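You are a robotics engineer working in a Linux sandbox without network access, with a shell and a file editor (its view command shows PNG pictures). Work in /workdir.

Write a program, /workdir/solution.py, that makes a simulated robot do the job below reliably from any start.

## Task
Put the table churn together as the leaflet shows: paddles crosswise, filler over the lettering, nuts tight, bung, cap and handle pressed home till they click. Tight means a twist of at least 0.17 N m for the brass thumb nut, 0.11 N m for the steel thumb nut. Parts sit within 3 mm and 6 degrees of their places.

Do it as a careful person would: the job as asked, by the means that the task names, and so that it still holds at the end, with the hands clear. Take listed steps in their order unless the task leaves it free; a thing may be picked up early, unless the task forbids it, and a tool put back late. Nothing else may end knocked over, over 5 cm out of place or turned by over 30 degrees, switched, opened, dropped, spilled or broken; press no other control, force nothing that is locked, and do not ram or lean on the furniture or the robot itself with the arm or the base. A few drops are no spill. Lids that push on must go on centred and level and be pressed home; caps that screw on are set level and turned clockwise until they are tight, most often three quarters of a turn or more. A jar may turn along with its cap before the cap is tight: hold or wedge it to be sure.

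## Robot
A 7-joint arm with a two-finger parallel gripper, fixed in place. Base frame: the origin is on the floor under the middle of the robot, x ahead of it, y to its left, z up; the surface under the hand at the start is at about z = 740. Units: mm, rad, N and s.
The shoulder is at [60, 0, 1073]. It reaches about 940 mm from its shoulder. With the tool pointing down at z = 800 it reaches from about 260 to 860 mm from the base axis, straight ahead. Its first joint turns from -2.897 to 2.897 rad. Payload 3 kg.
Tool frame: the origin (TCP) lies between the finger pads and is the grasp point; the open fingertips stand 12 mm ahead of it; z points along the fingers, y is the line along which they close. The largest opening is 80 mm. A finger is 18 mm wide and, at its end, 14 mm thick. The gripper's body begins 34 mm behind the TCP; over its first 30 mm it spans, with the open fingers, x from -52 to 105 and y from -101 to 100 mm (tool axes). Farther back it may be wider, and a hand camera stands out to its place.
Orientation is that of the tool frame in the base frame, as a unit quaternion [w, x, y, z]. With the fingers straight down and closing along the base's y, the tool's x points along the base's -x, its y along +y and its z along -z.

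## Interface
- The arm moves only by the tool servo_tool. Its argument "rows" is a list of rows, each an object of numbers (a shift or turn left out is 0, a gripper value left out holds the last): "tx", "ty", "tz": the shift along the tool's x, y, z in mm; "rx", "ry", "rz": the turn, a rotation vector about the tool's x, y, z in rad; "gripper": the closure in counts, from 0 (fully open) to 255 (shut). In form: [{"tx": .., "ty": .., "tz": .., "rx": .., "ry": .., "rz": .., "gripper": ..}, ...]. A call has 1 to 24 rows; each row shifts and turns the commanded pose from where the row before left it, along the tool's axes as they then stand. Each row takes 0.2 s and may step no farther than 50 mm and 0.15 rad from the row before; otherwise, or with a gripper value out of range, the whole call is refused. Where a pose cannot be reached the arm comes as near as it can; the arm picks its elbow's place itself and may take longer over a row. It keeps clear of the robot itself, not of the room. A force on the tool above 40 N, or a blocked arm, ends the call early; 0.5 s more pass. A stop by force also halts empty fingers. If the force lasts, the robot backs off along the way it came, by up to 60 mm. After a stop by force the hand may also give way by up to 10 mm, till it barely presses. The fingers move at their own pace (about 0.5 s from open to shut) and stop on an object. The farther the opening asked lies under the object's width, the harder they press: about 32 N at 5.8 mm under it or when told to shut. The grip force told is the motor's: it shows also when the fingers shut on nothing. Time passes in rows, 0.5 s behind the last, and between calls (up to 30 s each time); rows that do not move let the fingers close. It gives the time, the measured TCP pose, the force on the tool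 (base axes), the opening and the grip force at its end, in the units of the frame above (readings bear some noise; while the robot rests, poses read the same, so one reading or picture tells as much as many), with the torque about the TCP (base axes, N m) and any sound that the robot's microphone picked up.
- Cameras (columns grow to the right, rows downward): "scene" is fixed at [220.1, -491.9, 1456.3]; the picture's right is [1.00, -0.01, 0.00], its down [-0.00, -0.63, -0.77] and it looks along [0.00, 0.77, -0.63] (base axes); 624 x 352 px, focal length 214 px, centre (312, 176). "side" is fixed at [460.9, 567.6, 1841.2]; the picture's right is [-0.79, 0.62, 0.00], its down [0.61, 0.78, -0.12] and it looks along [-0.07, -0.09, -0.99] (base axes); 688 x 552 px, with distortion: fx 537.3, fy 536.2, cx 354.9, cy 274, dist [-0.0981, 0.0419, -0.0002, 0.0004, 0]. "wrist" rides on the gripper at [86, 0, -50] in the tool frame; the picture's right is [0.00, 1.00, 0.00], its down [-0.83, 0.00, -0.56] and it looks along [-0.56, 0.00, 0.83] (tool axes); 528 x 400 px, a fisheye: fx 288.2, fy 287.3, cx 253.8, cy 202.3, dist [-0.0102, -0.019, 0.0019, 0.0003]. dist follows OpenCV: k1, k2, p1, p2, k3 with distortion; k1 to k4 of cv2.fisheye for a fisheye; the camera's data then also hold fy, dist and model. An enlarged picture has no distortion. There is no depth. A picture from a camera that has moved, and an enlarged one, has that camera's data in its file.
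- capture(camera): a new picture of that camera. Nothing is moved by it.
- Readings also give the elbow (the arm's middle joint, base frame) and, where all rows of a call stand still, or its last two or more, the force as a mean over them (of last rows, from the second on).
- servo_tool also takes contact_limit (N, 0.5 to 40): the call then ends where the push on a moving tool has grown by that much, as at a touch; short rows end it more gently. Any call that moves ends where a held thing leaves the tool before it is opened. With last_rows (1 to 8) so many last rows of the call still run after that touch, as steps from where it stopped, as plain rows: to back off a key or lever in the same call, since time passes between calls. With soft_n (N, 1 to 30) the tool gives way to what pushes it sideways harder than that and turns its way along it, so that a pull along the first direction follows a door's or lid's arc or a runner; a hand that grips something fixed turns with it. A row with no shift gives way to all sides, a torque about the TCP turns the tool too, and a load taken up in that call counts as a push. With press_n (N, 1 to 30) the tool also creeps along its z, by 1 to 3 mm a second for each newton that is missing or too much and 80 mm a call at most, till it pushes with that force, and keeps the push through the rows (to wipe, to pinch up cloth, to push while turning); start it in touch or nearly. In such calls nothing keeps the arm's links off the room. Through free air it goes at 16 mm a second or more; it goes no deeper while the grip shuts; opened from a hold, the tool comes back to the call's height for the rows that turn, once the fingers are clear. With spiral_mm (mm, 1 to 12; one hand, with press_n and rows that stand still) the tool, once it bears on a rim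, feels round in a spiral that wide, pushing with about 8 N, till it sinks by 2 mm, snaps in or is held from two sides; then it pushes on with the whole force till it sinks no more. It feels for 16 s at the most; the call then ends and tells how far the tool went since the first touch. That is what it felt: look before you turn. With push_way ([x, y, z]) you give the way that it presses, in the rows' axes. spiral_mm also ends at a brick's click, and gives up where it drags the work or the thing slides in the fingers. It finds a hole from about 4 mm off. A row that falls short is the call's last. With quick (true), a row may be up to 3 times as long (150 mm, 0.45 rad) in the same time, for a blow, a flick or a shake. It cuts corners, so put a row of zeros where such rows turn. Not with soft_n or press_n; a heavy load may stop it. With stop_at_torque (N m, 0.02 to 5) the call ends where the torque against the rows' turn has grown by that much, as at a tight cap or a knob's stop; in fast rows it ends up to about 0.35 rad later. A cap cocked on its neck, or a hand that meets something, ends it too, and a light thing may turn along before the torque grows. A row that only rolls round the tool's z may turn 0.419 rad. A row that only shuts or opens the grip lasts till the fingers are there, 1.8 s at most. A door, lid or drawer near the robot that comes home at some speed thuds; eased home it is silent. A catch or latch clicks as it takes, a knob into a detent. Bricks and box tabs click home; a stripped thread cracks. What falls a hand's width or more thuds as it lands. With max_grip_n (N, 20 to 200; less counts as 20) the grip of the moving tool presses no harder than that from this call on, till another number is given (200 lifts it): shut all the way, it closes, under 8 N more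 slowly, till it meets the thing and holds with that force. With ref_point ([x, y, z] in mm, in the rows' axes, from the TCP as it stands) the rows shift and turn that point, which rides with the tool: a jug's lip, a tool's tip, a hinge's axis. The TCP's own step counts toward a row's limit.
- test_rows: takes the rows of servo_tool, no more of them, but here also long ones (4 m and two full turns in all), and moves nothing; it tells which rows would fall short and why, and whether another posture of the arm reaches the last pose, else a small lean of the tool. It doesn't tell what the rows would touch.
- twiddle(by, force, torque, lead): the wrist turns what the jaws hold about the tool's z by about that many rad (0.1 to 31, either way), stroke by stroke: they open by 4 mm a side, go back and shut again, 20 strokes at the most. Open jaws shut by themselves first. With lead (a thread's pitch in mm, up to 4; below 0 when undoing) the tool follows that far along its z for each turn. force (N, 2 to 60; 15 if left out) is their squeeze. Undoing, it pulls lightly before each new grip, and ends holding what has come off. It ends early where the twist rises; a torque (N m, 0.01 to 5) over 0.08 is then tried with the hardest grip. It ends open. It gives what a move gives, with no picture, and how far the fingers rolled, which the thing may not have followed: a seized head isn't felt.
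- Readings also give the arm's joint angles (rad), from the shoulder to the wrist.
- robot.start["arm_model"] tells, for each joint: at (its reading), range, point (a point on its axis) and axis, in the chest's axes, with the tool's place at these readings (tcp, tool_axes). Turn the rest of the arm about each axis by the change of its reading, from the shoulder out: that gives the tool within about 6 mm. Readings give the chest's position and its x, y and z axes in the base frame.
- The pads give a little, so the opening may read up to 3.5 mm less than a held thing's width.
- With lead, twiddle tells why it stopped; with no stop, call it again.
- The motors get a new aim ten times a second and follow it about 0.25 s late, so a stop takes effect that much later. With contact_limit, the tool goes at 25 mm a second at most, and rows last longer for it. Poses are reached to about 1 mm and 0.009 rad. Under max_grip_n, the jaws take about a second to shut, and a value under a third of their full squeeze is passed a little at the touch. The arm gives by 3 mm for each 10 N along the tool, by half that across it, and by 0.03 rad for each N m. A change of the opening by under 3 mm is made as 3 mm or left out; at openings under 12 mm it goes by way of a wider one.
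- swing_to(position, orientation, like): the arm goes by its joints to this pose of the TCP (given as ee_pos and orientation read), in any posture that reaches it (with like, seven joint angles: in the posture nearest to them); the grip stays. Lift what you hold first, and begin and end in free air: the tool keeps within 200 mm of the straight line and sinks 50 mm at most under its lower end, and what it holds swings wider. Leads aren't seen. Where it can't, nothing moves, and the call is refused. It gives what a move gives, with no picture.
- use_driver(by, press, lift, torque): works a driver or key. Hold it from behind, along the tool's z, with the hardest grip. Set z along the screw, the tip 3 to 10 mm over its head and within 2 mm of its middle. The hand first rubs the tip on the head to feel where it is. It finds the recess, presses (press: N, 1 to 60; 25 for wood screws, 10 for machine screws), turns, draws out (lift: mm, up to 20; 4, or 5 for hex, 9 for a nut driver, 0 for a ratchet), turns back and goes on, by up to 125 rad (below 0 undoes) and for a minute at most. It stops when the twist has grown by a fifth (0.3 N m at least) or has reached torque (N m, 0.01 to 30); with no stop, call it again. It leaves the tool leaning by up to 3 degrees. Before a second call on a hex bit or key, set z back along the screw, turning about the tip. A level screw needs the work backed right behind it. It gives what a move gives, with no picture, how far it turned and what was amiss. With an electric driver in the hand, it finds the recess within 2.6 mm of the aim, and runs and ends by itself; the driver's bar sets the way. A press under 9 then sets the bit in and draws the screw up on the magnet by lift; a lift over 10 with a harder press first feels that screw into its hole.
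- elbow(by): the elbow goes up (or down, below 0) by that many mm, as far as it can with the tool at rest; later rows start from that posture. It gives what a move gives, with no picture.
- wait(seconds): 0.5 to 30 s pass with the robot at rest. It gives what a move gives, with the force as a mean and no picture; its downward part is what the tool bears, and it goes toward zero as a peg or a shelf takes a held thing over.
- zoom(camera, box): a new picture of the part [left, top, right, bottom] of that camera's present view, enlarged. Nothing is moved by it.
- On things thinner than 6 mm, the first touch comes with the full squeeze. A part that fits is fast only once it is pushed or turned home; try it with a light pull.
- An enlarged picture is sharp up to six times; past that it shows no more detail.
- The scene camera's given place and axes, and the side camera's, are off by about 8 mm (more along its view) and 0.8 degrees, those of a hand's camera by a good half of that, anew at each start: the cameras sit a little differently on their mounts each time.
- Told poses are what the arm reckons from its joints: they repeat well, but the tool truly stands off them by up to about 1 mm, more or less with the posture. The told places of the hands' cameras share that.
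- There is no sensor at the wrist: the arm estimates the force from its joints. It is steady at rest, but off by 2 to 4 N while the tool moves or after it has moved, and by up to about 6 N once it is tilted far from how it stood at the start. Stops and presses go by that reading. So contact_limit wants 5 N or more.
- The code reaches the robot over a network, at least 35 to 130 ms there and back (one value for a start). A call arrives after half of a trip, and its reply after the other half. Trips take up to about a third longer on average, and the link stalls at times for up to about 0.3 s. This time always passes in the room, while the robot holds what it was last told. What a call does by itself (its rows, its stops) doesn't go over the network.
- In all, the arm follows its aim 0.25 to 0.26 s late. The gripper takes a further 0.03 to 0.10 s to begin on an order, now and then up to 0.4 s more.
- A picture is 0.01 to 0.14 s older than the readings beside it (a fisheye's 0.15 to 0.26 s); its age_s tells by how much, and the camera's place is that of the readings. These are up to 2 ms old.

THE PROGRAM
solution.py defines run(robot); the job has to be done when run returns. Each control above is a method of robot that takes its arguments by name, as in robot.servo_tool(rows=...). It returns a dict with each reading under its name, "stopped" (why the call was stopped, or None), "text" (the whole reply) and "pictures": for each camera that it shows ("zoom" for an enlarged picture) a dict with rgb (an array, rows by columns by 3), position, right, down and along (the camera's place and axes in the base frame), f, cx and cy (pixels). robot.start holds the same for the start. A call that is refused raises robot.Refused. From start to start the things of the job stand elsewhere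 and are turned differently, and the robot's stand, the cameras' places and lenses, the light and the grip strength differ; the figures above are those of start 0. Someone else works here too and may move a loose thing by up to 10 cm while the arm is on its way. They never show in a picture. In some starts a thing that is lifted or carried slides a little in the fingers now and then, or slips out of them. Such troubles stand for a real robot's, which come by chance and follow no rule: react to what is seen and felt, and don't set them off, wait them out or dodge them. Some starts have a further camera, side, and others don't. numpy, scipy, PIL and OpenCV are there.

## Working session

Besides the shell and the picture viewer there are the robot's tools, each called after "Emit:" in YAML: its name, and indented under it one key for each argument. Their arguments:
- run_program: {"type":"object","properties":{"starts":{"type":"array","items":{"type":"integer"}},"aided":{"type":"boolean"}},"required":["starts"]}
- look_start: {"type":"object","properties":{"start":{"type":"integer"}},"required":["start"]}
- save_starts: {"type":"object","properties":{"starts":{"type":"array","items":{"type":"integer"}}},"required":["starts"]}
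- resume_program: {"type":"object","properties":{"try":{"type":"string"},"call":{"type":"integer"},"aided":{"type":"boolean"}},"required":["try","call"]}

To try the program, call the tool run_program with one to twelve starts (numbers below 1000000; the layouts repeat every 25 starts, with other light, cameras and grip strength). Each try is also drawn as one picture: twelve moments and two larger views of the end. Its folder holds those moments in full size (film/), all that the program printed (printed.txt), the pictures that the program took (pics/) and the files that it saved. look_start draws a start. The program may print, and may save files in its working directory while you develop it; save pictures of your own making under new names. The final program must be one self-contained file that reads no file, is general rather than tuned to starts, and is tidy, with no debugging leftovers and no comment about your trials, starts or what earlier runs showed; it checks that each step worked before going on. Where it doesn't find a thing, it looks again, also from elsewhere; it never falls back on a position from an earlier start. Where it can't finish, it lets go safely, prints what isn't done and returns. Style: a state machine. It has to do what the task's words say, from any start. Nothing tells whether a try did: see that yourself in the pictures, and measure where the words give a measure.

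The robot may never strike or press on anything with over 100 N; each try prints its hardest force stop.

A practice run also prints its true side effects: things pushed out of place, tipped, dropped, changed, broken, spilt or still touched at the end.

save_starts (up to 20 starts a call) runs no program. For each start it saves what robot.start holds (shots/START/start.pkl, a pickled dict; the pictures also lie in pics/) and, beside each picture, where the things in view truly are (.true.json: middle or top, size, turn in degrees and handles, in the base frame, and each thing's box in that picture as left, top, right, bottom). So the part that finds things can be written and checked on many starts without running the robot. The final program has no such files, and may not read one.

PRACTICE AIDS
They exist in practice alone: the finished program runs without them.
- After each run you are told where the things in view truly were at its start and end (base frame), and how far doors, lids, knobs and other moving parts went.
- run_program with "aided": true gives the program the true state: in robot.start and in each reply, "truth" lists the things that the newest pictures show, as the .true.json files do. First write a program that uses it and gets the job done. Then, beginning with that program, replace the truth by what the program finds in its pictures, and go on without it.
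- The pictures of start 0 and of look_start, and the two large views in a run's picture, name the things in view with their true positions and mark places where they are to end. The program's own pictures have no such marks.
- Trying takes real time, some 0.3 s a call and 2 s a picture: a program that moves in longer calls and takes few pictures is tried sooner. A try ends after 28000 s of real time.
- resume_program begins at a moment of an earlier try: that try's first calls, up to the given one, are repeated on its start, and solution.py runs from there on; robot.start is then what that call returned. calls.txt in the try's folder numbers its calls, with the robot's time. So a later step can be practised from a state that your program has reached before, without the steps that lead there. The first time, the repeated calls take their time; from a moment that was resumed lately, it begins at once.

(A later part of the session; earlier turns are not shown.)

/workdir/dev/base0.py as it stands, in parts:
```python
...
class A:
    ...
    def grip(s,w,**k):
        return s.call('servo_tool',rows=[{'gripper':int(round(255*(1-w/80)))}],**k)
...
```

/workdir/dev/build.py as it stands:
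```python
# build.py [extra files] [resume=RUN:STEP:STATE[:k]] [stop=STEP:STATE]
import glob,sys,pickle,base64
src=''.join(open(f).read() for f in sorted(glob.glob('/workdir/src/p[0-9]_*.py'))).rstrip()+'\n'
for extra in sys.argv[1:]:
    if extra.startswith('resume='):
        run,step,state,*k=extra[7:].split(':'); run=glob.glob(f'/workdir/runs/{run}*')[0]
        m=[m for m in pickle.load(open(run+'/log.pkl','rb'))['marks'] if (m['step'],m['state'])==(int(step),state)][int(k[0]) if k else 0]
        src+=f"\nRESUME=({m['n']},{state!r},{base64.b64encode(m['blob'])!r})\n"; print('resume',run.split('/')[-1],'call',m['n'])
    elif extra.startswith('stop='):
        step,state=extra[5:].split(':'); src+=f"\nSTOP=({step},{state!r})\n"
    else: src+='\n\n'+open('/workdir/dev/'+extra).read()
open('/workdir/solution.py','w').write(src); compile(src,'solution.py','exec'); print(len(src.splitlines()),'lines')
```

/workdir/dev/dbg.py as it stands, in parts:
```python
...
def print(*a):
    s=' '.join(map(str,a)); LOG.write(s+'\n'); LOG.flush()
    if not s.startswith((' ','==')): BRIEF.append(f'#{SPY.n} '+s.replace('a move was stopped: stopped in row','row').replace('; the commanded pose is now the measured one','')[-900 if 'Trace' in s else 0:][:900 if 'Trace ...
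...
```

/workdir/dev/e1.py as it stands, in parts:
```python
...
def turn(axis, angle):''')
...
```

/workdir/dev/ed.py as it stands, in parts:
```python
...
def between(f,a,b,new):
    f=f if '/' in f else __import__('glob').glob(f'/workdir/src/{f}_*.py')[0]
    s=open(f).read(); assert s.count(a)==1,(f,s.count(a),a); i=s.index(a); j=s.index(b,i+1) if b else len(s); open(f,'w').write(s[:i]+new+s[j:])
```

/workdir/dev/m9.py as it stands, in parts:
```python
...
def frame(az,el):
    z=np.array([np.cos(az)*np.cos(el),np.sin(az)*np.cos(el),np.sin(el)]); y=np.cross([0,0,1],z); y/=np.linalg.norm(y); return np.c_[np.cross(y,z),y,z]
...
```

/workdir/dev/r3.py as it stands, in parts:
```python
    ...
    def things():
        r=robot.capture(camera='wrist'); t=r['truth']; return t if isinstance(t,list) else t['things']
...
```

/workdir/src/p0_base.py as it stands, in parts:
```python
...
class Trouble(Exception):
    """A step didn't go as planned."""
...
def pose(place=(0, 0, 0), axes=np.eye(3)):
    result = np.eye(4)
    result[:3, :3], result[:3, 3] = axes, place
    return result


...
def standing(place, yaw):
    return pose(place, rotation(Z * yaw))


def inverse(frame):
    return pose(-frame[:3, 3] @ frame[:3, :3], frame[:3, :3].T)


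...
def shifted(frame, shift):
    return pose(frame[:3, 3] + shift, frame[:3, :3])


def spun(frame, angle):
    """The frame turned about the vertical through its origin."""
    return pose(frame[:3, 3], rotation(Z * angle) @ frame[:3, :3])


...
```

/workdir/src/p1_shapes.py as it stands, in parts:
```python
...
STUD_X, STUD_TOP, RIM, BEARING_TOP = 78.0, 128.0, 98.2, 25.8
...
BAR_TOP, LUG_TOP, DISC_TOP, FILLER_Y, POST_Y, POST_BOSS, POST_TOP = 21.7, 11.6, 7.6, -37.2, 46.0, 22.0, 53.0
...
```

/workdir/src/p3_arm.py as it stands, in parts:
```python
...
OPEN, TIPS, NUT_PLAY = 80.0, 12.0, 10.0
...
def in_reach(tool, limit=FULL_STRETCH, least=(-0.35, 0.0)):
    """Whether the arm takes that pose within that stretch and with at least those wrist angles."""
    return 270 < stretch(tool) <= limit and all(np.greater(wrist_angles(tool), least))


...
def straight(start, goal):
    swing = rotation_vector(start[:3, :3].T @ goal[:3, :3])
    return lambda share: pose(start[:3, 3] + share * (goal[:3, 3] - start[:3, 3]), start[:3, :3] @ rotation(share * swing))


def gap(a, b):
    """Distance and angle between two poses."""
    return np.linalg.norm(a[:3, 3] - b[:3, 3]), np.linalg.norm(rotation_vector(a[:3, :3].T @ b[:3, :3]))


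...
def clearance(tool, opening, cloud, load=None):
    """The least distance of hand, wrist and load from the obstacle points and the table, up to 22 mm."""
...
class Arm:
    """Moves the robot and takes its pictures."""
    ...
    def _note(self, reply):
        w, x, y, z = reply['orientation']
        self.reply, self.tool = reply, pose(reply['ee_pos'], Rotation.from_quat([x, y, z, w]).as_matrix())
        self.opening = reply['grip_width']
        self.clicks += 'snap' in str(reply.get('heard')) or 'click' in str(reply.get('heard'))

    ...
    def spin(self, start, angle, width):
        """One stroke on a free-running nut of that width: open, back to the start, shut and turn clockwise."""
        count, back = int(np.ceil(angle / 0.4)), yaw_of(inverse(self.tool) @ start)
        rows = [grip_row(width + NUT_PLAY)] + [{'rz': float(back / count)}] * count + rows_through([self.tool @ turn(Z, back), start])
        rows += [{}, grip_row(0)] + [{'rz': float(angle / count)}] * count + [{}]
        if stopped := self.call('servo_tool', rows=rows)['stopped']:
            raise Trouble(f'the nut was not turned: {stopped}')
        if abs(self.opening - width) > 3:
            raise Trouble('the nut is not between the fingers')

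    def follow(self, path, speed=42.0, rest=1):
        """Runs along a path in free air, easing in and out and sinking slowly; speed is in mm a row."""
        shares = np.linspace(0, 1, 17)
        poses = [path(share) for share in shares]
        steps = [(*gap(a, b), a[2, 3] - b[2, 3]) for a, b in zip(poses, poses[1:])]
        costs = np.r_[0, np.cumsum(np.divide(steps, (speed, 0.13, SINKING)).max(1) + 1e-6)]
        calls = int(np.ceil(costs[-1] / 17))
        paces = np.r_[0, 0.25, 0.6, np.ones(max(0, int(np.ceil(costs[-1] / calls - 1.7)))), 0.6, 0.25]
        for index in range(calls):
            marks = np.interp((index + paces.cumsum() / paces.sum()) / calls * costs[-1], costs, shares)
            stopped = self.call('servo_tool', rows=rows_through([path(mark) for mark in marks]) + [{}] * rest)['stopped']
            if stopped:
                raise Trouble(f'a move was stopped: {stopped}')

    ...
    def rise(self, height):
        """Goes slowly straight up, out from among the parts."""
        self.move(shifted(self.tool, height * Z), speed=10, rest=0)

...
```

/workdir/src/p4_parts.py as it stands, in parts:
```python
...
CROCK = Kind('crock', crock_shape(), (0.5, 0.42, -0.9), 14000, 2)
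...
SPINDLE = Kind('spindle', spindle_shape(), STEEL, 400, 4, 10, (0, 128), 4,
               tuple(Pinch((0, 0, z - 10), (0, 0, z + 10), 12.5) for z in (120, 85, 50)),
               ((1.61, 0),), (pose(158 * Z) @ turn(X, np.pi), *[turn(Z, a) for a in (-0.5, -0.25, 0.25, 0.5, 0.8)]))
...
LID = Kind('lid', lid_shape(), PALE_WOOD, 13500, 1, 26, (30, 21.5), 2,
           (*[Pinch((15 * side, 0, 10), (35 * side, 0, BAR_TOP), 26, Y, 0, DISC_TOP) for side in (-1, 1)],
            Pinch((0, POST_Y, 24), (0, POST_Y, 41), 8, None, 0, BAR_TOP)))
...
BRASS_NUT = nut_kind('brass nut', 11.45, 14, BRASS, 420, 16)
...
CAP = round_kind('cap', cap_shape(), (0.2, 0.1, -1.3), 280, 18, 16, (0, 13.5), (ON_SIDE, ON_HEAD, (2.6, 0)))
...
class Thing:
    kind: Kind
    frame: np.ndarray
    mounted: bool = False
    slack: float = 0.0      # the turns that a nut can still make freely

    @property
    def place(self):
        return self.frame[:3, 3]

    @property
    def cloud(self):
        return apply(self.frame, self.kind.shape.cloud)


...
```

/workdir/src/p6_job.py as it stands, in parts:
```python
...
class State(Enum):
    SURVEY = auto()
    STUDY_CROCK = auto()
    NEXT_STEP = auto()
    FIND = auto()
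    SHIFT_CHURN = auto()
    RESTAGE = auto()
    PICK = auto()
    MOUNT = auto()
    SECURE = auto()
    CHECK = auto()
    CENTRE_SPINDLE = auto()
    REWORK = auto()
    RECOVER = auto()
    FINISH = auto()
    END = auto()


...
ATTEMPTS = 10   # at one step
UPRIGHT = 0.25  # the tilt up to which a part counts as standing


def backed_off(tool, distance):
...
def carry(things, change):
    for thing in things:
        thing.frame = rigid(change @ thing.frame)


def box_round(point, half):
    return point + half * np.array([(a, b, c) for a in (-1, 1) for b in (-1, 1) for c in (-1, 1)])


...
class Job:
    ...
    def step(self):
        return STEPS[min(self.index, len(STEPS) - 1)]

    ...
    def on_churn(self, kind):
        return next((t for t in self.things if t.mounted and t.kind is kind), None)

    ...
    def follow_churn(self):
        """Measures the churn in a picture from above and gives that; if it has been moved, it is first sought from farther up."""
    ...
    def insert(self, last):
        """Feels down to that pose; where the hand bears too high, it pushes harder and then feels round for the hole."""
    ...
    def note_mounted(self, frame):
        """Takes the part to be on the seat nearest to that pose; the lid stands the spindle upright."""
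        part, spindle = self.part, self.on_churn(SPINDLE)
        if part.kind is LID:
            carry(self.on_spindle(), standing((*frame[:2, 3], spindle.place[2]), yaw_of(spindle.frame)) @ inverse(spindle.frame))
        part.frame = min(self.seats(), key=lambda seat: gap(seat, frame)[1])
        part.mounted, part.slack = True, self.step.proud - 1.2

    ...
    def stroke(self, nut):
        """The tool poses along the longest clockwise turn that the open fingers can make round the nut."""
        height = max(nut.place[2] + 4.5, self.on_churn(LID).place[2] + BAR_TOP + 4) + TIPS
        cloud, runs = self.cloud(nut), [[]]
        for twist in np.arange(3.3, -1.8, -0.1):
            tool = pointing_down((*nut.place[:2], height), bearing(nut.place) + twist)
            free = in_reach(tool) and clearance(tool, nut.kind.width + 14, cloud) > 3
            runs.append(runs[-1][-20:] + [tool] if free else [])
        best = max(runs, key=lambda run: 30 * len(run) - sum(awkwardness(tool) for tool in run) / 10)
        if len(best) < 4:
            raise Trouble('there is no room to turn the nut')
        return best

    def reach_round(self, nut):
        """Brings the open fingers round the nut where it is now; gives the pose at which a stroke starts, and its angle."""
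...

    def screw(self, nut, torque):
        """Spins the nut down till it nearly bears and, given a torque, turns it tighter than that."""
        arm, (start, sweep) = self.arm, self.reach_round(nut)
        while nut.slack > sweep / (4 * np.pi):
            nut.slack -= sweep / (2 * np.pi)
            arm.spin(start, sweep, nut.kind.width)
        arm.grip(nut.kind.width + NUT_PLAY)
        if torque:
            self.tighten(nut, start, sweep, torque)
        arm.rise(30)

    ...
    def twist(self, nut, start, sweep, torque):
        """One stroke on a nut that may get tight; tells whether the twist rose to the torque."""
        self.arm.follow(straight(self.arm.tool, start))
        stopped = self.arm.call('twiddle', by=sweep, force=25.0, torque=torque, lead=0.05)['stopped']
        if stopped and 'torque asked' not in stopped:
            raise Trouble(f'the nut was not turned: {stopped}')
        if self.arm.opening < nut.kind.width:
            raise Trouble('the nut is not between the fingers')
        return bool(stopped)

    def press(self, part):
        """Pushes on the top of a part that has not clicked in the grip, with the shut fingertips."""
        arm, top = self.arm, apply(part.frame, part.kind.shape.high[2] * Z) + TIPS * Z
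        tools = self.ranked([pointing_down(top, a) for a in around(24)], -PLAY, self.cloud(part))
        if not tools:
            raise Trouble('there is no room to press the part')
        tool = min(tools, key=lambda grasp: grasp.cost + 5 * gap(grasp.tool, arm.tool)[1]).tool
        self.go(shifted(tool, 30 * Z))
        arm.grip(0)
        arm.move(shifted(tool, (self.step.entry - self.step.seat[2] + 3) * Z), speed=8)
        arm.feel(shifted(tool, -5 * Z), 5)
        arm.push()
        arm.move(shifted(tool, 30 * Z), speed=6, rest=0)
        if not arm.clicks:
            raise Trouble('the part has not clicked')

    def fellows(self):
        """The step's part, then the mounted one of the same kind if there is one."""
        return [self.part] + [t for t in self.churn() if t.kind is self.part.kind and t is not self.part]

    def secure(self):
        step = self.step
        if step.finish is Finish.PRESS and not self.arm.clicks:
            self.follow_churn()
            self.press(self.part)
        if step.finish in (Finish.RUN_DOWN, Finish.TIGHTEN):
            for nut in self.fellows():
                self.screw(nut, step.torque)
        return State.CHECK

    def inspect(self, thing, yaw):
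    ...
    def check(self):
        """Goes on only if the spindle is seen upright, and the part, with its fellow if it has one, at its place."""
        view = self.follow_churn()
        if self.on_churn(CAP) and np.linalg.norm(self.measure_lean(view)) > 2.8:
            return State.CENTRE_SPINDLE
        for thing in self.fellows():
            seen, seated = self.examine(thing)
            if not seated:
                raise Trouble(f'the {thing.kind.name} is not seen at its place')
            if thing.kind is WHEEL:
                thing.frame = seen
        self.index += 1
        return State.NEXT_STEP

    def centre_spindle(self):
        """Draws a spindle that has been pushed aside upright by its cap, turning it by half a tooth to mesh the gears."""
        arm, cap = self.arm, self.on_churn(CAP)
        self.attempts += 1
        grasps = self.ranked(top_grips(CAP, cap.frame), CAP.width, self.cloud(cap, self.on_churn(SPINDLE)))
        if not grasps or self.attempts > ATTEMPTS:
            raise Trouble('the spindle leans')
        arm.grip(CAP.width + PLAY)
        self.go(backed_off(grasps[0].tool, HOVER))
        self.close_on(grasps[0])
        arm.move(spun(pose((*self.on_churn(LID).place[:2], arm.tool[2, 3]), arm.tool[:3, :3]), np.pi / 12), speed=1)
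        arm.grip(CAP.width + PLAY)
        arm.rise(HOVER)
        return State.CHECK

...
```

```bash
cd /workdir/dev; cp -r ../src src_bak8; cat ed.py; python3 - <<'E'
import sys; sys.path.insert(0,'/workdir/dev')
def sub(name,old,new):
    import glob
    f=glob.glob(f'/workdir/src/{name}_*.py')[0]; s=open(f).read(); assert s.count(old)==1,(s.count(old),old); open(f,'w').write(s.replace(old,new))
sub('p4',"""    slack: float = 0.0      # the turns that a nut can still make freely
""","""    slack: float = 0.0      # the turns that a nut still has to make to its seat
    binds: bool = False     # whether a nut has turned stiffly far short of its seat
""")
sub('p6',"""    CENTRE_SPINDLE = auto()
""","""    FREE_NUT = auto()
    CENTRE_SPINDLE = auto()
""")
sub('p6',"""UPRIGHT = 0.25  # the tilt up to which a part counts as standing
""","""UPRIGHT = 0.25  # the tilt up to which a part counts as standing
LAST_TURNS = 1.2    # of a nut, which are made with a torque limit
""")
sub('p6',"part.mounted, part.slack = True, self.step.proud - 1.2","part.mounted, part.slack = True, self.step.proud")
sub('p6','''        """The tool poses along the longest clockwise turn that the open fingers can make round the nut."""
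        height = max(nut.place[2] + 4.5, self.on_churn(LID).place[2] + BAR_TOP + 4) + TIPS
        cloud, runs = self.cloud(nut), [[]]
''','''        """The tool poses along the longest clockwise turn that the open fingers can make round the nut.

        Round a brass nut, one finger stays over the lid's bar, so that it cannot catch on the bar's corners.
        """
        lid, cloud, runs = self.on_churn(LID), self.cloud(nut), [[]]
        height = max(nut.place[2] + 4.5, lid.place[2] + BAR_TOP + 4) + TIPS
''')
sub('p6',"""            free = in_reach(tool) and clearance(tool, nut.kind.width + 14, cloud) > 3
""","""            in_line = nut.kind is not BRASS_NUT or abs(tool[:3, 1] @ lid.frame[:3, 0]) > 0.58
            free = in_line and in_reach(tool) and clearance(tool, nut.kind.width + 14, cloud) > 3
""")
sub('p6',"""        while nut.slack > sweep / (4 * np.pi):
            nut.slack -= sweep / (2 * np.pi)
            arm.spin(start, sweep, nut.kind.width)
""","""        while nut.slack > LAST_TURNS + sweep / (4 * np.pi):
            nut.slack -= sweep / (2 * np.pi)
            arm.spin(level_with(nut, start), sweep, nut.kind.width)
""")
sub('p6','''        self.arm.follow(straight(self.arm.tool, start))
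        stopped = self.arm.call('twiddle', by=sweep, force=25.0, torque=torque, lead=0.05)['stopped']
        if stopped and 'torque asked' not in stopped:
            raise Trouble(f'the nut was not turned: {stopped}')
        if self.arm.opening < nut.kind.width:
            raise Trouble('the nut is not between the fingers')
        return bool(stopped)
''','''        self.arm.follow(straight(self.arm.tool, level_with(nut, start)))
        stiff, tight = self.arm.twiddle(sweep, torque, nut.kind.width)
        nut.binds |= stiff and nut.slack > LAST_TURNS - 0.16
        nut.slack = 0.0 if tight else min(nut.slack, LAST_TURNS) - sweep / (2 * np.pi)
        return tight

    def ease(self, nut):
        """Undoes a tight nut till it has run freely for a turn."""
        arm, (start, sweep) = self.arm, self.reach_round(nut)
        nut.slack = 0.0
        for _ in range(round(2 * np.pi * 3 / sweep)):
            arm.follow(straight(arm.tool, spun(level_with(nut, start), -sweep)))
            stiff, _ = arm.twiddle(-sweep, 3 * self.step.torque, nut.kind.width)
            nut.slack += 0 if stiff else sweep / (2 * np.pi)
            if nut.slack > 1:
                nut.slack = LAST_TURNS
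                return arm.rise(30)
        raise Trouble('the nut does not come loose')
''')
sub('p6','''def box_round(point, half):''','''def level_with(nut, start):
    """The start of a stroke, raised for a nut that is still over its seat."""
    return shifted(start, 0.8 * np.clip(nut.slack, 0, 2) * Z)


def box_round(point, half):''')
sub('p6','''        view = self.follow_churn()
        if self.on_churn(CAP) and''','''        if any(thing.binds for thing in self.fellows()):
            return State.FREE_NUT
        view = self.follow_churn()
        if self.on_churn(CAP) and''')
sub('p6','''    def centre_spindle(self):''','''    def free_nut(self):
        """A lid that is clamped off centre binds the other nut with its bar: eases the clamping nut and tightens that one last."""
        bound, *others = sorted(self.fellows(), key=lambda nut: not nut.binds)
        self.attempts += 1
        if self.attempts > ATTEMPTS:
            raise Trouble('the nut binds')
        for nut in others:
            self.ease(nut)
        self.screw(bound, self.step.torque)
        bound.binds = False
        for nut in others:
            nut.binds = False
            self.screw(nut, self.step.torque)
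        return State.CHECK

    def centre_spindle(self):''')
sub('p3','''    def follow(self, path, speed=42.0, rest=1):''','''    def twiddle(self, angle, torque, width):
        """One stroke on a nut of that width, up to a torque; tells whether the twist rose at all, and whether to that torque."""
        reply = self.call('twiddle', by=angle, force=25.0, torque=torque, lead=float(np.copysign(0.05, angle)))
        if reply['stopped'] and 'torque asked' not in reply['stopped']:
            raise Trouble(f'the nut was not turned: {reply["stopped"]}')
        if self.opening < width:
            raise Trouble('the nut is not between the fingers')
        return reply['strokes'] > 1 or bool(reply['stopped']), bool(reply['stopped'])

    def follow(self, path, speed=42.0, rest=1):''')
E
cat > r5.py <<'E'
def run(robot):
    arm=Arm.__new__(Arm); arm.robot=robot; arm.clicks=0; arm._note(robot.start)
    job=Job.__new__(Job); job.arm=arm; job.scenery=np.zeros((0,3)); job.index=6; job.held=None; job.attempts=0
    def seen():
        t=robot.capture(camera='wrist')['truth']; return t if isinstance(t,list) else t['things']
    def lidframe():
        l=[x for x in seen() if 'lid' in x['name']][0]; return standing((*l['centre'][:2],840),np.radians(l['yaw']))
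    L=lidframe()
    job.things=[Thing(CROCK,shifted(L,-100*Z),True),Thing(LID,L,True),Thing(SPINDLE,shifted(L,-92*Z),True),
                Thing(BRASS_NUT,L@pose((STUD_X,0,LUG_TOP)),True,1.2),Thing(BRASS_NUT,L@pose((-STUD_X,0,LUG_TOP)),True,0.0)]
    job.part=job.things[-1]
    job.follow_churn=lambda: carry(job.things,lidframe()@inverse(job.things[1].frame))
    call=arm.call
    def spy(c,**k):
        t0=arm.reply['time_s']; r=call(c,**k)
        if c=='twiddle':
            nut=min([x for x in seen() if 'brass' in x['name']],key=lambda x:np.linalg.norm(np.array(x['centre'])-arm.tool[:3,3]))
            print(f"by{k['by']:.1f} tq{k['torque']:.2f} z{r['ee_pos'][2]} r{r['fingers rolled']} n{r['strokes']} {r['time_s']-t0:.1f}s",(r['stopped'] or '-')[-12:],r.get('heard') or '',nut['centre'],nut['yaw'])
        return r
    arm.call=spy
    job.screw(job.things[3],0.17); print('binds',[t.binds for t in job.fellows()])
    while any(t.binds for t in job.fellows()):
        job.free_nut(); print('binds',[t.binds for t in job.fellows()])
E
python3 build.py r5.py
```

```text
def sub(f,a,b):
    f=f if '/' in f else __import__('glob').glob(f'/workdir/src/{f}_*.py')[0]
    s=open(f).read(); assert s.count(a)==1,(f,s.count(a),a); open(f,'w').write(s.replace(a,b))
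def between(f,a,b,new):
    f=f if '/' in f else __import__('glob').glob(f'/workdir/src/{f}_*.py')[0]
    s=open(f).read(); assert s.count(a)==1,(f,s.count(a),a); i=s.index(a); j=s.index(b,i+1) if b else len(s); open(f,'w').write(s[:i]+new+s[j:])
2223 lines
```

Emit:
resume_program:
  try: "043_start114"
  call: 407
  aided: true

```text
start 114: the program crashed; ended at 1179 s after 56 calls; force stops 1, the hardest at 40 N; side effects: none; picture: runs/049_start114/film.png
truly, at the start (base frame, mm): churn crock middle [614.0, 395.0, 804.0], turned -119.0 degrees; churn spindle middle [502.0, 584.0, 821.0], turned 4.0 degrees; churn paddle middle [447.0, 493.0, 752.0], turned 109.0 degrees; churn paddle middle [254.0, 508.0, 752.0], turned 60.0 degrees; paddle collar middle [451.0, 657.0, 747.0], turned 106.0 degrees; churn lid middle [808.0, 217.0, 767.0], turned -52.0 degrees; churn pinion middle [395.0, 290.0, 750.0], turned 0.0 degrees; crank wheel middle [632.0, 168.0, 760.0], turned 106.0 degrees; brass thumb nut middle [485.0, 712.0, 747.0], turned 104.0 degrees; brass thumb nut middle [512.0, 282.0, 747.0], turned -2.0 degrees; spindle cap middle [412.0, 439.0, 748.0], turned -169.0 degrees; steel thumb nut middle [689.0, 107.0, 746.0], turned -92.0 degrees; crank handle middle [428.0, 224.0, 750.0], turned 91.0 degrees; filler bung middle [669.0, 260.0, 752.0], turned 147.0 degrees
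truly, at the end (base frame, mm): churn crock middle [611.0, 395.0, 804.0], turned -121.0 degrees; churn spindle middle [611.0, 395.0, 824.0], turned -31.0 degrees; churn paddle middle [611.0, 395.0, 820.0], turned -31.0 degrees; churn paddle middle [611.0, 395.0, 782.0], turned 59.0 degrees; paddle collar middle [610.0, 395.0, 801.0], turned 106.0 degrees; churn lid middle [611.0, 395.0, 867.0], turned -121.0 degrees; churn pinion middle [395.0, 290.0, 750.0], turned 0.0 degrees; crank wheel middle [632.0, 168.0, 760.0], turned 106.0 degrees; brass thumb nut middle [650.0, 462.0, 861.0], turned -93.0 degrees; brass thumb nut middle [571.0, 328.0, 860.0], turned -14.0 degrees; spindle cap middle [412.0, 439.0, 748.0], turned -169.0 degrees; steel thumb nut middle [689.0, 107.0, 746.0], turned -92.0 degrees; crank handle middle [428.0, 224.0, 750.0], turned 91.0 degrees; filler bung middle [669.0, 260.0, 752.0], turned 147.0 degrees; table churn leaflet middle [771.0, 570.0, 873.0], turned -39.0 degrees; spindle holder middle [503.0, 587.0, 749.0], turned -11.0 degrees
by1.8 tq0.20 z877.3 r0.559 n2 12.7s ue asked for  [571.0, 328.0, 860.0] -11.0
by1.8 tq0.25 z875.7 r1.798 n2 8.9s -  [571.0, 328.0, 860.0] -14.0
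binds [False, True]
by-1.8 tq0.51 z876.3 r-1.798 n2 10.6s -  [651.0, 462.0, 859.0] 110.0
by-1.8 tq0.51 z875.1 r-1.798 n2 10.2s -  [651.0, 462.0, 859.0] 164.0
by-1.8 tq0.51 z875.0 r-1.798 n2 10.0s -  [651.0, 462.0, 859.0] -94.0
by-1.8 tq0.51 z874.9 r-1.798 n2 9.7s -  [651.0, 462.0, 860.0] 10.0
by-1.8 tq0.51 z874.8 r-1.798 n2 9.5s -  [651.0, 462.0, 860.0] 112.0
by-1.8 tq0.51 z874.8 r-1.798 n2 9.5s -  [651.0, 462.0, 860.0] -145.0
by-1.8 tq0.51 z874.8 r-1.798 n2 9.6s -  [651.0, 462.0, 860.0] -42.0
by-1.8 tq0.51 z875.1 r-1.798 n2 10.1s -  [651.0, 462.0, 861.0] 60.0
by-1.8 tq0.51 z875.7 r-1.798 n2 9.8s -  [651.0, 462.0, 861.0] 165.0
by-1.8 tq0.51 z876.0 r-1.798 n2 9.7s -  [650.0, 462.0, 861.0] -93.0
Traceback (most recent call last):
  File "solution.py", line 2223, in run
    job.free_nut(); print('binds',[t.binds for t in job.fellows()])
    ~~~~~~~~~~~~^^
  File "solution.py", line 2115, in free_nut
    self.ease(nut)
    ~~~~~~~~~^^^^^
  File "solution.py", line 2032, in ease
    raise Trouble('the nut does not come loose')
<run_path>.Trouble: the nut does not come loose
```

```bash
cd /workdir/dev; python3 - <<'E'
from ed import *
between('p6','    def ease(self, nut):','    def press(self, part):','''    def ease(self, nut):
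        """Undoes a tight nut by well over a turn."""
        arm, (start, sweep) = self.arm, self.reach_round(nut)
        nut.slack, nut.binds = LAST_TURNS, False
        for _ in range(round(2 * np.pi * 1.7 / sweep)):
            arm.follow(straight(arm.tool, spun(start, -sweep)))
            arm.twiddle(-sweep, 3 * self.step.torque, nut.kind.width)
        arm.rise(30)

''')
sub('p6','''            nut.binds = False
            self.screw(nut, self.step.torque)''','''            self.screw(nut, self.step.torque)''')
E
python3 build.py r5.py
```

```text
2218 lines
```

Emit:
resume_program:
  try: "043_start114"
  call: 407
  aided: true

```text
start 114: the program crashed; ended at 3352 s after 689 calls; force stops 0; side effects: none; picture: runs/050_start114/film.png
truly, at the start (base frame, mm): churn crock middle [614.0, 395.0, 804.0], turned -119.0 degrees; churn spindle middle [502.0, 584.0, 821.0], turned 4.0 degrees; churn paddle middle [447.0, 493.0, 752.0], turned 109.0 degrees; churn paddle middle [254.0, 508.0, 752.0], turned 60.0 degrees; paddle collar middle [451.0, 657.0, 747.0], turned 106.0 degrees; churn lid middle [808.0, 217.0, 767.0], turned -52.0 degrees; churn pinion middle [395.0, 290.0, 750.0], turned 0.0 degrees; crank wheel middle [632.0, 168.0, 760.0], turned 106.0 degrees; brass thumb nut middle [485.0, 712.0, 747.0], turned 104.0 degrees; brass thumb nut middle [512.0, 282.0, 747.0], turned -2.0 degrees; spindle cap middle [412.0, 439.0, 748.0], turned -169.0 degrees; steel thumb nut middle [689.0, 107.0, 746.0], turned -92.0 degrees; crank handle middle [428.0, 224.0, 750.0], turned 91.0 degrees; filler bung middle [669.0, 260.0, 752.0], turned 147.0 degrees
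truly, at the end (base frame, mm): churn crock middle [623.0, 407.0, 804.0], turned -123.0 degrees; churn spindle middle [623.0, 407.0, 824.0], turned -33.0 degrees; churn paddle middle [623.0, 407.0, 820.0], turned -34.0 degrees; churn lid middle [623.0, 407.0, 867.0], turned -123.0 degrees; churn pinion middle [395.0, 290.0, 750.0], turned 0.0 degrees; crank wheel middle [632.0, 168.0, 760.0], turned 106.0 degrees; brass thumb nut middle [581.0, 342.0, 859.0], turned -78.0 degrees; spindle cap middle [412.0, 439.0, 748.0], turned -169.0 degrees; steel thumb nut middle [689.0, 107.0, 746.0], turned -92.0 degrees; crank handle middle [428.0, 224.0, 750.0], turned 91.0 degrees; filler bung middle [669.0, 260.0, 752.0], turned 147.0 degrees; spindle holder middle [503.0, 587.0, 749.0], turned -11.0 degrees; table churn leaflet middle [771.0, 570.0, 873.0], turned -39.0 degrees
20 z876.1 r0.035 n2 11.1s ue asked for  [564.0, 339.0, 859.0] -81.0
by1.8 tq0.25 z874.7 r1.798 n3 16.0s -  [564.0, 339.0, 859.0] -81.0
binds [False, True]
by-1.8 tq0.51 z874.9 r-1.798 n2 9.6s -  [661.0, 461.0, 859.0] -82.0
by-1.8 tq0.51 z875.3 r-1.798 n2 9.9s -  [661.0, 461.0, 860.0] 12.0
by-1.8 tq0.51 z875.3 r-1.798 n2 10.0s -  [661.0, 461.0, 860.0] 115.0
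by-1.8 tq0.51 z875.4 r-1.798 n2 9.6s -  [661.0, 462.0, 860.0] -142.0
by-1.8 tq0.51 z875.5 r-1.798 n2 10.1s -  [661.0, 462.0, 860.0] -39.0
by-1.8 tq0.51 z876.0 r-1.798 n2 10.1s -  [661.0, 462.0, 861.0] 64.0
by1.8 tq0.20 z876.0 r0.035 n2 11.1s ue asked for  [563.0, 341.0, 859.0] -80.0
by1.8 tq0.25 z875.3 r1.798 n3 16.5s -  [563.0, 341.0, 859.0] -88.0
by1.8 tq0.20 z877.8 r1.798 n2 7.2s -  [662.0, 461.0, 860.0] -34.0
by1.8 tq0.20 z877.3 r1.798 n2 7.4s -  [662.0, 461.0, 860.0] -138.0
by1.8 tq0.20 z877.7 r1.798 n2 7.4s -  [662.0, 461.0, 860.0] 122.0
by1.8 tq0.20 z876.9 r1.798 n2 8.0s -  [662.0, 461.0, 860.0] 29.0
by1.8 tq0.20 z876.5 r1.798 n2 9.0s -  [662.0, 461.0, 859.0] -59.0
by1.8 tq0.20 z876.6 r1.798 n2 8.3s -  [662.0, 461.0, 859.0] -147.0
by1.8 tq0.20 z876.5 r0.681 n2 13.3s ue asked for  [663.0, 461.0, 859.0] -176.0
by1.8 tq0.25 z876.6 r1.798 n2 8.3s -  [663.0, 461.0, 859.0] -177.0
binds [True, False]
by-1.8 tq0.51 z875.5 r-1.798 n2 10.8s -  [562.0, 341.0, 859.0] -87.0
by-1.8 tq0.51 z876.1 r-1.798 n2 11.3s -  [563.0, 341.0, 859.0] -87.0
by-1.8 tq0.51 z875.4 r-1.798 n2 11.3s -  [563.0, 340.0, 859.0] -86.0
by-1.8 tq0.51 z875.6 r-1.798 n2 11.6s -  [563.0, 340.0, 859.0] -85.0
by-1.8 tq0.51 z876.0 r-1.798 n2 10.7s -  [563.0, 340.0, 859.0] -85.0
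by-1.8 tq0.51 z872.9 r-1.1 n2 17.1s t on nothing  [581.0, 342.0, 859.0] -78.0
Traceback (most recent call last):
  File "solution.py", line 2218, in run
    job.free_nut(); print('binds',[t.binds for t in job.fellows()])
    ~~~~~~~~~~~~^^
  File "solution.py", line 2111, in free_nut
    self.ease(nut)
    ~~~~~~~~~^^^^^
  File "solution.py", line 2027, in ease
    arm.twiddle(-sweep, 3 * self.step.torque, nut.kind.width)
    ~~~~~~~~~~~^^^^^^^^^^^^^^^^^^^^^^^^^^^^^^^^^^^^^^^^^^^^^^
  File "solution.py", line 805, in twiddle
    raise Trouble(f'the nut was not turned: {reply["stopped"]}')
<run_path>.Trouble: the nut was not turned: the grip shut on nothing
```

Emit:
resume_program:
  try: "043_start116"
  call: 425
  aided: true

```text
start 116: the program crashed; ended at 2277 s after 355 calls; force stops 0; side effects: churn nut1 is still touched; picture: runs/051_start116/film.png
truly, at the start (base frame, mm): churn crock middle [573.0, 452.0, 804.0], turned 106.0 degrees; churn spindle middle [486.0, 615.0, 821.0], turned -19.0 degrees; churn paddle middle [279.0, 690.0, 752.0], turned 78.0 degrees; churn paddle middle [135.0, 599.0, 752.0], turned 96.0 degrees; paddle collar middle [424.0, 535.0, 747.0], turned -175.0 degrees; churn lid middle [716.0, 193.0, 767.0], turned 179.0 degrees; churn pinion middle [381.0, 635.0, 750.0], turned -104.0 degrees; crank wheel middle [600.0, 45.0, 760.0], turned -99.0 degrees; brass thumb nut middle [166.0, 699.0, 747.0], turned -61.0 degrees; brass thumb nut middle [569.0, 131.0, 747.0], turned -113.0 degrees; spindle cap middle [435.0, 722.0, 748.0], turned 78.0 degrees; steel thumb nut middle [790.0, 74.0, 746.0], turned 71.0 degrees; crank handle middle [491.0, 301.0, 750.0], turned -88.0 degrees; filler bung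 middle [326.0, 495.0, 752.0], turned -120.0 degrees
truly, at the end (base frame, mm): churn crock middle [598.0, 471.0, 804.0], turned 92.0 degrees; churn spindle middle [598.0, 471.0, 824.0], turned 3.0 degrees; churn paddle middle [598.0, 471.0, 820.0], turned 5.0 degrees; churn paddle middle [598.0, 470.0, 782.0], turned 94.0 degrees; paddle collar middle [598.0, 471.0, 801.0], turned 142.0 degrees; churn lid middle [598.0, 471.0, 867.0], turned 93.0 degrees; churn pinion middle [381.0, 635.0, 750.0], turned -104.0 degrees; crank wheel middle [600.0, 45.0, 760.0], turned -99.0 degrees; brass thumb nut middle [602.0, 393.0, 859.0], turned -149.0 degrees; brass thumb nut middle [595.0, 549.0, 859.0], turned -32.0 degrees; spindle cap middle [435.0, 722.0, 748.0], turned 78.0 degrees; steel thumb nut middle [790.0, 74.0, 746.0], turned 71.0 degrees; crank handle middle [491.0, 301.0, 750.0], turned -88.0 degrees; filler bung middle [326.0, 495.0, 752.0], turned -120.0 degrees; spindle holder middle [488.0, 618.0, 749.0], turned -34.0 degrees; table churn leaflet middle [746.0, 633.0, 873.0], turned -50.0 degrees
598.0, 534.0, 859.0] -42.0
by1.8 tq0.25 z874.7 r0.035 n2 11.1s ue asked for  [598.0, 534.0, 859.0] -47.0
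by1.8 tq0.20 z875.3 r0.384 n2 12.5s ue asked for  [585.0, 379.0, 859.0] -155.0
by1.8 tq0.25 z874.5 r0.384 n2 12.2s ue asked for  [585.0, 379.0, 859.0] -155.0
binds [True, False]
by-1.8 tq0.51 z874.5 r-1.798 n2 10.3s -  [597.0, 535.0, 859.0] 45.0
by-1.8 tq0.51 z875.3 r-1.798 n2 10.0s -  [596.0, 535.0, 860.0] 138.0
by-1.8 tq0.51 z874.1 r-1.798 n2 9.9s -  [596.0, 535.0, 860.0] -120.0
by-1.8 tq0.51 z874.4 r-1.798 n2 10.2s -  [596.0, 535.0, 860.0] -16.0
by-1.8 tq0.51 z874.4 r-1.798 n2 9.9s -  [596.0, 535.0, 860.0] 87.0
by-1.8 tq0.51 z874.9 r-1.798 n2 9.9s -  [596.0, 535.0, 861.0] -169.0
by1.8 tq0.20 z874.8 r0.384 n2 12.2s ue asked for  [583.0, 380.0, 859.0] -155.0
by1.8 tq0.25 z874.4 r0.384 n2 12.7s ue asked for  [583.0, 380.0, 859.0] -158.0
by1.8 tq0.20 z877.2 r1.798 n2 7.1s -  [595.0, 536.0, 860.0] 97.0
by1.8 tq0.20 z876.1 r1.798 n2 7.1s -  [595.0, 536.0, 860.0] -6.0
by1.8 tq0.20 z876.0 r1.798 n2 7.1s -  [595.0, 536.0, 860.0] -109.0
by1.8 tq0.20 z876.2 r1.798 n2 8.1s -  [595.0, 536.0, 860.0] 155.0
by1.8 tq0.20 z876.4 r1.798 n2 9.0s -  [595.0, 536.0, 859.0] 68.0
by1.8 tq0.20 z875.4 r1.798 n2 9.0s -  [596.0, 536.0, 859.0] -20.0
by1.8 tq0.20 z875.4 r0.314 n2 12.2s ue asked for  [597.0, 536.0, 859.0] -33.0
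by1.8 tq0.25 z875.6 r1.798 n2 8.0s -  [597.0, 536.0, 859.0] -39.0
binds [False, True]
by-1.8 tq0.51 z874.3 r-1.798 n2 9.6s -  [587.0, 381.0, 859.0] -156.0
by-1.8 tq0.51 z875.0 r-1.798 n2 9.9s -  [587.0, 381.0, 859.0] -156.0
by-1.8 tq0.51 z875.4 r-1.798 n2 9.6s -  [589.0, 381.0, 859.0] -154.0
by-1.8 tq0.51 z872.8 r-1.1 n2 18.0s t on nothing  [602.0, 393.0, 859.0] -149.0
Traceback (most recent call last):
  File "solution.py", line 2218, in run
    job.free_nut(); print('binds',[t.binds for t in job.fellows()])
    ~~~~~~~~~~~~^^
  File "solution.py", line 2111, in free_nut
    self.ease(nut)
    ~~~~~~~~~^^^^^
  File "solution.py", line 2027, in ease
    arm.twiddle(-sweep, 3 * self.step.torque, nut.kind.width)
    ~~~~~~~~~~~^^^^^^^^^^^^^^^^^^^^^^^^^^^^^^^^^^^^^^^^^^^^^^
  File "solution.py", line 805, in twiddle
    raise Trouble(f'the nut was not turned: {reply["stopped"]}')
<run_path>.Trouble: the nut was not turned: the grip shut on nothing
```

```bash
cd /workdir; cp dev/clean_v1.py solution.py; head -48 runs/050_start114/printed.txt; echo; head -34 runs/051_start116/printed.txt
```

```text
by1.8 tq0.20 z877.5 r1.798 n2 8.4s -  [571.0, 327.0, 860.0] -11.0
by1.8 tq0.20 z876.6 r0.035 n2 11.2s ue asked for  [571.0, 328.0, 860.0] -12.0
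by1.8 tq0.25 z875.9 r1.798 n3 15.9s -  [570.0, 328.0, 860.0] -18.0
binds [False, True]
by-1.8 tq0.51 z875.9 r-1.798 n2 10.9s -  [651.0, 461.0, 859.0] 110.0
by-1.8 tq0.51 z876.2 r-1.798 n2 10.7s -  [651.0, 461.0, 859.0] 163.0
by-1.8 tq0.51 z874.6 r-1.798 n2 9.7s -  [651.0, 461.0, 859.0] -94.0
by-1.8 tq0.51 z874.6 r-1.798 n2 10.0s -  [651.0, 461.0, 860.0] 9.0
by-1.8 tq0.51 z874.6 r-1.798 n2 10.1s -  [651.0, 461.0, 860.0] 111.0
by-1.8 tq0.51 z874.6 r-1.798 n2 9.6s -  [651.0, 461.0, 860.0] -146.0
by1.8 tq0.20 z874.5 r1.798 n2 7.1s -  [569.0, 329.0, 860.0] -118.0
by1.8 tq0.20 z876.1 r1.798 n2 7.2s -  [569.0, 329.0, 859.0] 139.0
by1.8 tq0.20 z875.0 r1.798 n2 7.3s -  [569.0, 329.0, 859.0] 36.0
by1.8 tq0.20 z874.7 r1.117 n3 13.7s ue asked for  [569.0, 329.0, 859.0] -54.0
by1.8 tq0.25 z874.4 r1.798 n2 8.9s -  [569.0, 328.0, 859.0] -58.0
by1.8 tq0.20 z877.2 r1.798 n2 7.2s -  [651.0, 462.0, 860.0] 111.0
by1.8 tq0.20 z877.1 r1.798 n2 7.1s -  [651.0, 462.0, 860.0] 8.0
by1.8 tq0.20 z877.0 r1.798 n2 8.1s -  [651.0, 462.0, 859.0] -83.0
by1.8 tq0.20 z877.2 r1.798 n2 7.7s -  [651.0, 462.0, 859.0] -111.0
by1.8 tq0.20 z876.0 r1.798 n2 8.4s -  [651.0, 462.0, 859.0] 167.0
by1.8 tq0.20 z876.1 r0.035 n2 10.9s ue asked for  [652.0, 461.0, 859.0] 166.0
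by1.8 tq0.25 z876.2 r1.798 n2 9.0s -  [652.0, 462.0, 859.0] 166.0
binds [True, False]
by-1.8 tq0.51 z874.9 r-1.798 n2 10.7s -  [570.0, 329.0, 859.0] -56.0
by-1.8 tq0.51 z875.6 r-1.798 n2 10.1s -  [570.0, 328.0, 859.0] -56.0
by-1.8 tq0.51 z876.0 r-1.798 n2 9.6s -  [570.0, 328.0, 859.0] -55.0
by-1.8 tq0.51 z876.2 r-1.798 n2 9.6s -  [570.0, 328.0, 859.0] -55.0
by-1.8 tq0.51 z875.1 r-1.798 n2 10.2s -  [570.0, 328.0, 859.0] -54.0
by-1.8 tq0.51 z875.4 r-1.798 n2 9.9s -  [571.0, 327.0, 859.0] -54.0
by1.8 tq0.20 z875.9 r0.035 n2 11.0s ue asked for  [652.0, 461.0, 859.0] 167.0
by1.8 tq0.25 z875.2 r1.798 n2 9.0s -  [652.0, 461.0, 859.0] 166.0
by1.8 tq0.20 z876.4 r0.035 n2 12.0s ue asked for  [570.0, 328.0, 859.0] -54.0
by1.8 tq0.25 z874.5 r1.798 n2 9.0s -  [570.0, 328.0, 859.0] -54.0
binds [False, True]
by-1.8 tq0.51 z876.5 r-1.798 n2 9.5s -  [652.0, 461.0, 859.0] -165.0
by-1.8 tq0.51 z875.7 r-1.798 n2 9.6s -  [652.0, 461.0, 859.0] -72.0
by-1.8 tq0.51 z875.8 r-1.798 n2 9.6s -  [652.0, 461.0, 860.0] 31.0
by-1.8 tq0.51 z876.0 r-1.798 n2 9.8s -  [652.0, 461.0, 860.0] 135.0
by-1.8 tq0.51 z876.6 r-1.798 n2 9.7s -  [653.0, 461.0, 860.0] -122.0
by-1.8 tq0.51 z875.6 r-1.798 n2 10.0s -  [653.0, 461.0, 860.0] -19.0
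by1.8 tq0.20 z875.2 r0.209 n2 12.1s ue asked for  [569.0, 329.0, 859.0] -64.0
by1.8 tq0.25 z875.2 r1.798 n2 9.0s -  [568.0, 330.0, 859.0] -70.0
by1.8 tq0.20 z877.6 r1.798 n2 7.1s -  [652.0, 461.0, 860.0] -118.0
by1.8 tq0.20 z877.7 r1.798 n2 7.2s -  [652.0, 461.0, 860.0] 157.0
by1.8 tq0.20 z876.2 r1.798 n2 7.4s -  [653.0, 461.0, 860.0] 61.0
by1.8 tq0.20 z876.1 r1.798 n2 7.8s -  [653.0, 461.0, 859.0] -42.0
by1.8 tq0.20 z876.6 r1.798 n2 8.9s -  [653.0, 461.0, 859.0] -143.0
by1.8 tq0.20 z876.0 r0.611 n2 14.0s ue asked for  [653.0, 461.0, 859.0] -169.0

by1.9 tq0.20 z876.7 r1.902 n3 18.8s -  [605.0, 529.0, 860.0] -134.0
by1.8 tq0.20 z876.1 r0.035 n2 11.0s ue asked for  [603.0, 530.0, 860.0] -134.0
by1.8 tq0.25 z874.9 r1.798 n3 16.3s -  [603.0, 530.0, 860.0] -139.0
binds [False, True]
by-1.8 tq0.51 z874.4 r-1.798 n2 10.5s -  [588.0, 375.0, 859.0] -107.0
by-1.8 tq0.51 z874.5 r-1.798 n2 9.9s -  [588.0, 375.0, 859.0] -3.0
by-1.8 tq0.51 z875.1 r-1.798 n2 9.9s -  [588.0, 375.0, 859.0] 100.0
by-1.8 tq0.51 z875.6 r-1.798 n2 9.9s -  [588.0, 375.0, 860.0] -157.0
by-1.8 tq0.51 z875.0 r-1.798 n2 9.7s -  [588.0, 375.0, 860.0] -54.0
by-1.8 tq0.51 z875.1 r-1.798 n2 9.6s -  [588.0, 375.0, 860.0] 48.0
by1.8 tq0.20 z874.7 r1.798 n2 7.2s -  [602.0, 531.0, 859.0] 120.0
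by1.8 tq0.20 z874.8 r1.798 n2 7.1s -  [601.0, 531.0, 859.0] 17.0
by1.8 tq0.20 z874.5 r1.571 n3 15.5s ue asked for  [601.0, 532.0, 859.0] -58.0
by1.8 tq0.25 z874.6 r1.798 n2 7.7s -  [601.0, 532.0, 859.0] -61.0
by1.8 tq0.20 z876.1 r1.798 n2 7.2s -  [588.0, 377.0, 860.0] -54.0
by1.8 tq0.20 z874.6 r1.798 n2 7.2s -  [587.0, 377.0, 860.0] -156.0
by1.8 tq0.20 z874.8 r1.798 n2 7.2s -  [587.0, 377.0, 859.0] 101.0
by1.8 tq0.20 z875.0 r1.798 n2 7.2s -  [587.0, 377.0, 859.0] -1.0
by1.8 tq0.20 z875.1 r1.798 n2 7.6s -  [587.0, 377.0, 859.0] -86.0
by1.8 tq0.20 z875.5 r0.297 n2 12.1s ue asked for  [587.0, 377.0, 859.0] -92.0
by1.8 tq0.25 z875.0 r0.384 n2 12.5s ue asked for  [586.0, 377.0, 859.0] -95.0
binds [True, False]
by-1.8 tq0.51 z875.3 r-1.798 n2 9.7s -  [600.0, 532.0, 859.0] 45.0
by-1.8 tq0.51 z874.5 r-1.798 n2 9.6s -  [600.0, 532.0, 860.0] 147.0
by-1.8 tq0.51 z874.9 r-1.798 n2 9.6s -  [599.0, 532.0, 860.0] -110.0
by-1.8 tq0.51 z874.8 r-1.798 n2 10.0s -  [600.0, 532.0, 860.0] -8.0
by-1.8 tq0.51 z875.4 r-1.798 n2 9.7s -  [599.0, 533.0, 860.0] 95.0
by-1.8 tq0.51 z874.4 r-1.798 n2 9.9s -  [599.0, 533.0, 861.0] -162.0
by1.8 tq0.20 z875.2 r1.117 n3 14.4s ue asked for  [584.0, 378.0, 859.0] -156.0
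by1.8 tq0.25 z875.6 r0.873 n2 14.3s ue asked for  [582.0, 378.0, 859.0] -160.0
by1.8 tq0.20 z876.7 r1.798 n2 7.6s -  [599.0, 533.0, 860.0] 95.0
by1.8 tq0.20 z875.9 r1.798 n2 7.2s -  [599.0, 533.0, 860.0] -8.0
by1.8 tq0.20 z875.8 r1.798 n2 8.1s -  [599.0, 533.0, 860.0] -111.0
by1.8 tq0.20 z877.2 r1.798 n2 8.4s -  [599.0, 534.0, 860.0] 155.0
```

```bash
cd /workdir/dev; python3 - <<'E'
from ed import *
sub('p4',"""    binds: bool = False     # whether a nut has turned stiffly far short of its seat
""","")
sub('p6',"    FREE_NUT = auto()\n","    EASE_NUTS = auto()\n")
sub('p6',"""LAST_TURNS = 1.2    # of a nut, which are made with a torque limit
""","""LAST_TURNS = 1.2            # that a nut makes under a torque limit
LIGHT, SNUG = 0.08, 0.12    # twists on a nut that runs freely, and on one that just clamps
""")
between('p6','    def screw(self, nut, torque):','    def press(self, part):','''    def screw(self, nut, torque, harder=False):
        """Spins the nut down till it nearly bears; given a torque, it turns on till the twist is that, or well over it."""
        arm, (start, sweep) = self.arm, self.reach_round(nut)
        while nut.slack > LAST_TURNS + sweep / (4 * np.pi):
            nut.slack -= sweep / (2 * np.pi)
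            arm.spin(level_with(nut, start), sweep, nut.kind.width)
        arm.grip(nut.kind.width + NUT_PLAY)
        if torque:
            self.tighten(nut, start, sweep, torque, harder)
        arm.rise(30)

    def tighten(self, nut, start, sweep, torque, harder):
        """Strokes till the twist passes the torque; a hand that is drawn aside is set anew."""
        for _ in range(round(2 * np.pi * 4 / sweep)):
            tight = self.twist(nut, start, sweep, 1.15 * torque)
            if gap(self.arm.tool, start)[0] > 4:
                self.arm.rise(30)
                start, sweep = self.reach_round(nut)
            if tight:
                nut.slack = 0.0
                if harder:
                    self.twist(nut, start, sweep, 1.45 * torque, 60.0)
                return
        raise Trouble('the nut does not get tight')

    def twist(self, nut, start, angle, torque, force=25.0):
        """One stroke on a nut that may get tight; tells whether the twist rose to the torque."""
        self.arm.follow(straight(self.arm.tool, level_with(nut, start)))
        nut.slack = min(nut.slack - angle / (2 * np.pi), LAST_TURNS)
        stopped = self.arm.call('twiddle', by=angle, force=force, torque=torque, lead=0.05)['stopped']
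        if stopped and 'torque asked' not in stopped:
            raise Trouble(f'the nut was not turned: {stopped}')
        if self.arm.opening < nut.kind.width:
            raise Trouble('the nut is not between the fingers')
        return bool(stopped)

    def binds(self, nut):
        """Whether a nut that is still far from its seat turns stiffly, as it does against the bar of a lid clamped off centre."""
        if nut.slack < 1:
            return False
        start, sweep = self.reach_round(nut)
        stiff = self.twist(nut, start, min(sweep, 1.1), LIGHT)
        self.arm.rise(30)
        return stiff

''')
sub('p6','''            for nut in self.fellows():
                self.screw(nut, step.torque)
        return State.CHECK
''','''            for other in self.fellows()[1:]:
                self.screw(self.part, SNUG)
                if self.binds(other):
                    return State.EASE_NUTS
                self.screw(other, step.torque, True)
            self.screw(self.part, step.torque, True)
        return State.CHECK

    def ease_nuts(self):
        """Undoes both brass nuts a little: the lid comes free, and the nut that was bound pushes it back toward the middle."""
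        arm = self.arm
        self.attempts += 1
        for nut in self.fellows():
            nut.slack = min(nut.slack + 0.6, LAST_TURNS)
        if self.attempts > ATTEMPTS:
            raise Trouble('the nut binds')
        for nut in self.fellows():
            start, sweep = self.reach_round(nut)
            for _ in range(round(2 * np.pi * 0.6 / sweep)):
                arm.spin(spun(level_with(nut, start), -sweep), -sweep, nut.kind.width)
            arm.grip(nut.kind.width + NUT_PLAY)
            arm.rise(30)
        return State.SECURE
''')
sub('p6','''        if any(thing.binds for thing in self.fellows()):
            return State.FREE_NUT
''','')
between('p6','    def free_nut(self):','    def centre_spindle(self):','')
between('p3','    def twiddle(self, angle, torque, width):','    def follow(self, path','')
sub('p3','''open, back to the start, shut and turn clockwise."""
        count, back = int(np.ceil(angle / 0.4)),''','''open, back to the start, shut and turn clockwise by the angle."""
        count, back = int(np.ceil(abs(angle) / 0.4)),''')
E
python3 - <<'E'
s=open('/workdir/dev/r5.py').read()
i=s.index("    job.screw(job.things[3]")
s=s[:i]+'''    M,N=job.things[4],job.things[3]
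    if PREP:
        for nut in (M,):
            start,sweep=job.reach_round(nut)
            for _ in range(3): job.twist(nut,spun(start,-sweep),-sweep,0.5,60.0)
            nut.slack=0.6; arm.rise(30)
    state=State.SECURE
    while state is not State.CHECK and job.attempts<4:
        print(state,[round(t.slack,2) for t in job.fellows()]); state=getattr(job,state.name.lower())()
    print('extra')
    for nut in (M,N):
        start,sweep=job.reach_round(nut)
        for tq in (0.17,0.2,0.25,0.25,0.3): job.twist(nut,start,sweep,tq,60.0)
        arm.rise(30)
PREP=False
'''
open('/workdir/dev/r5.py','w').write(s)
E
python3 build.py r5.py
```

```text
2230 lines
```

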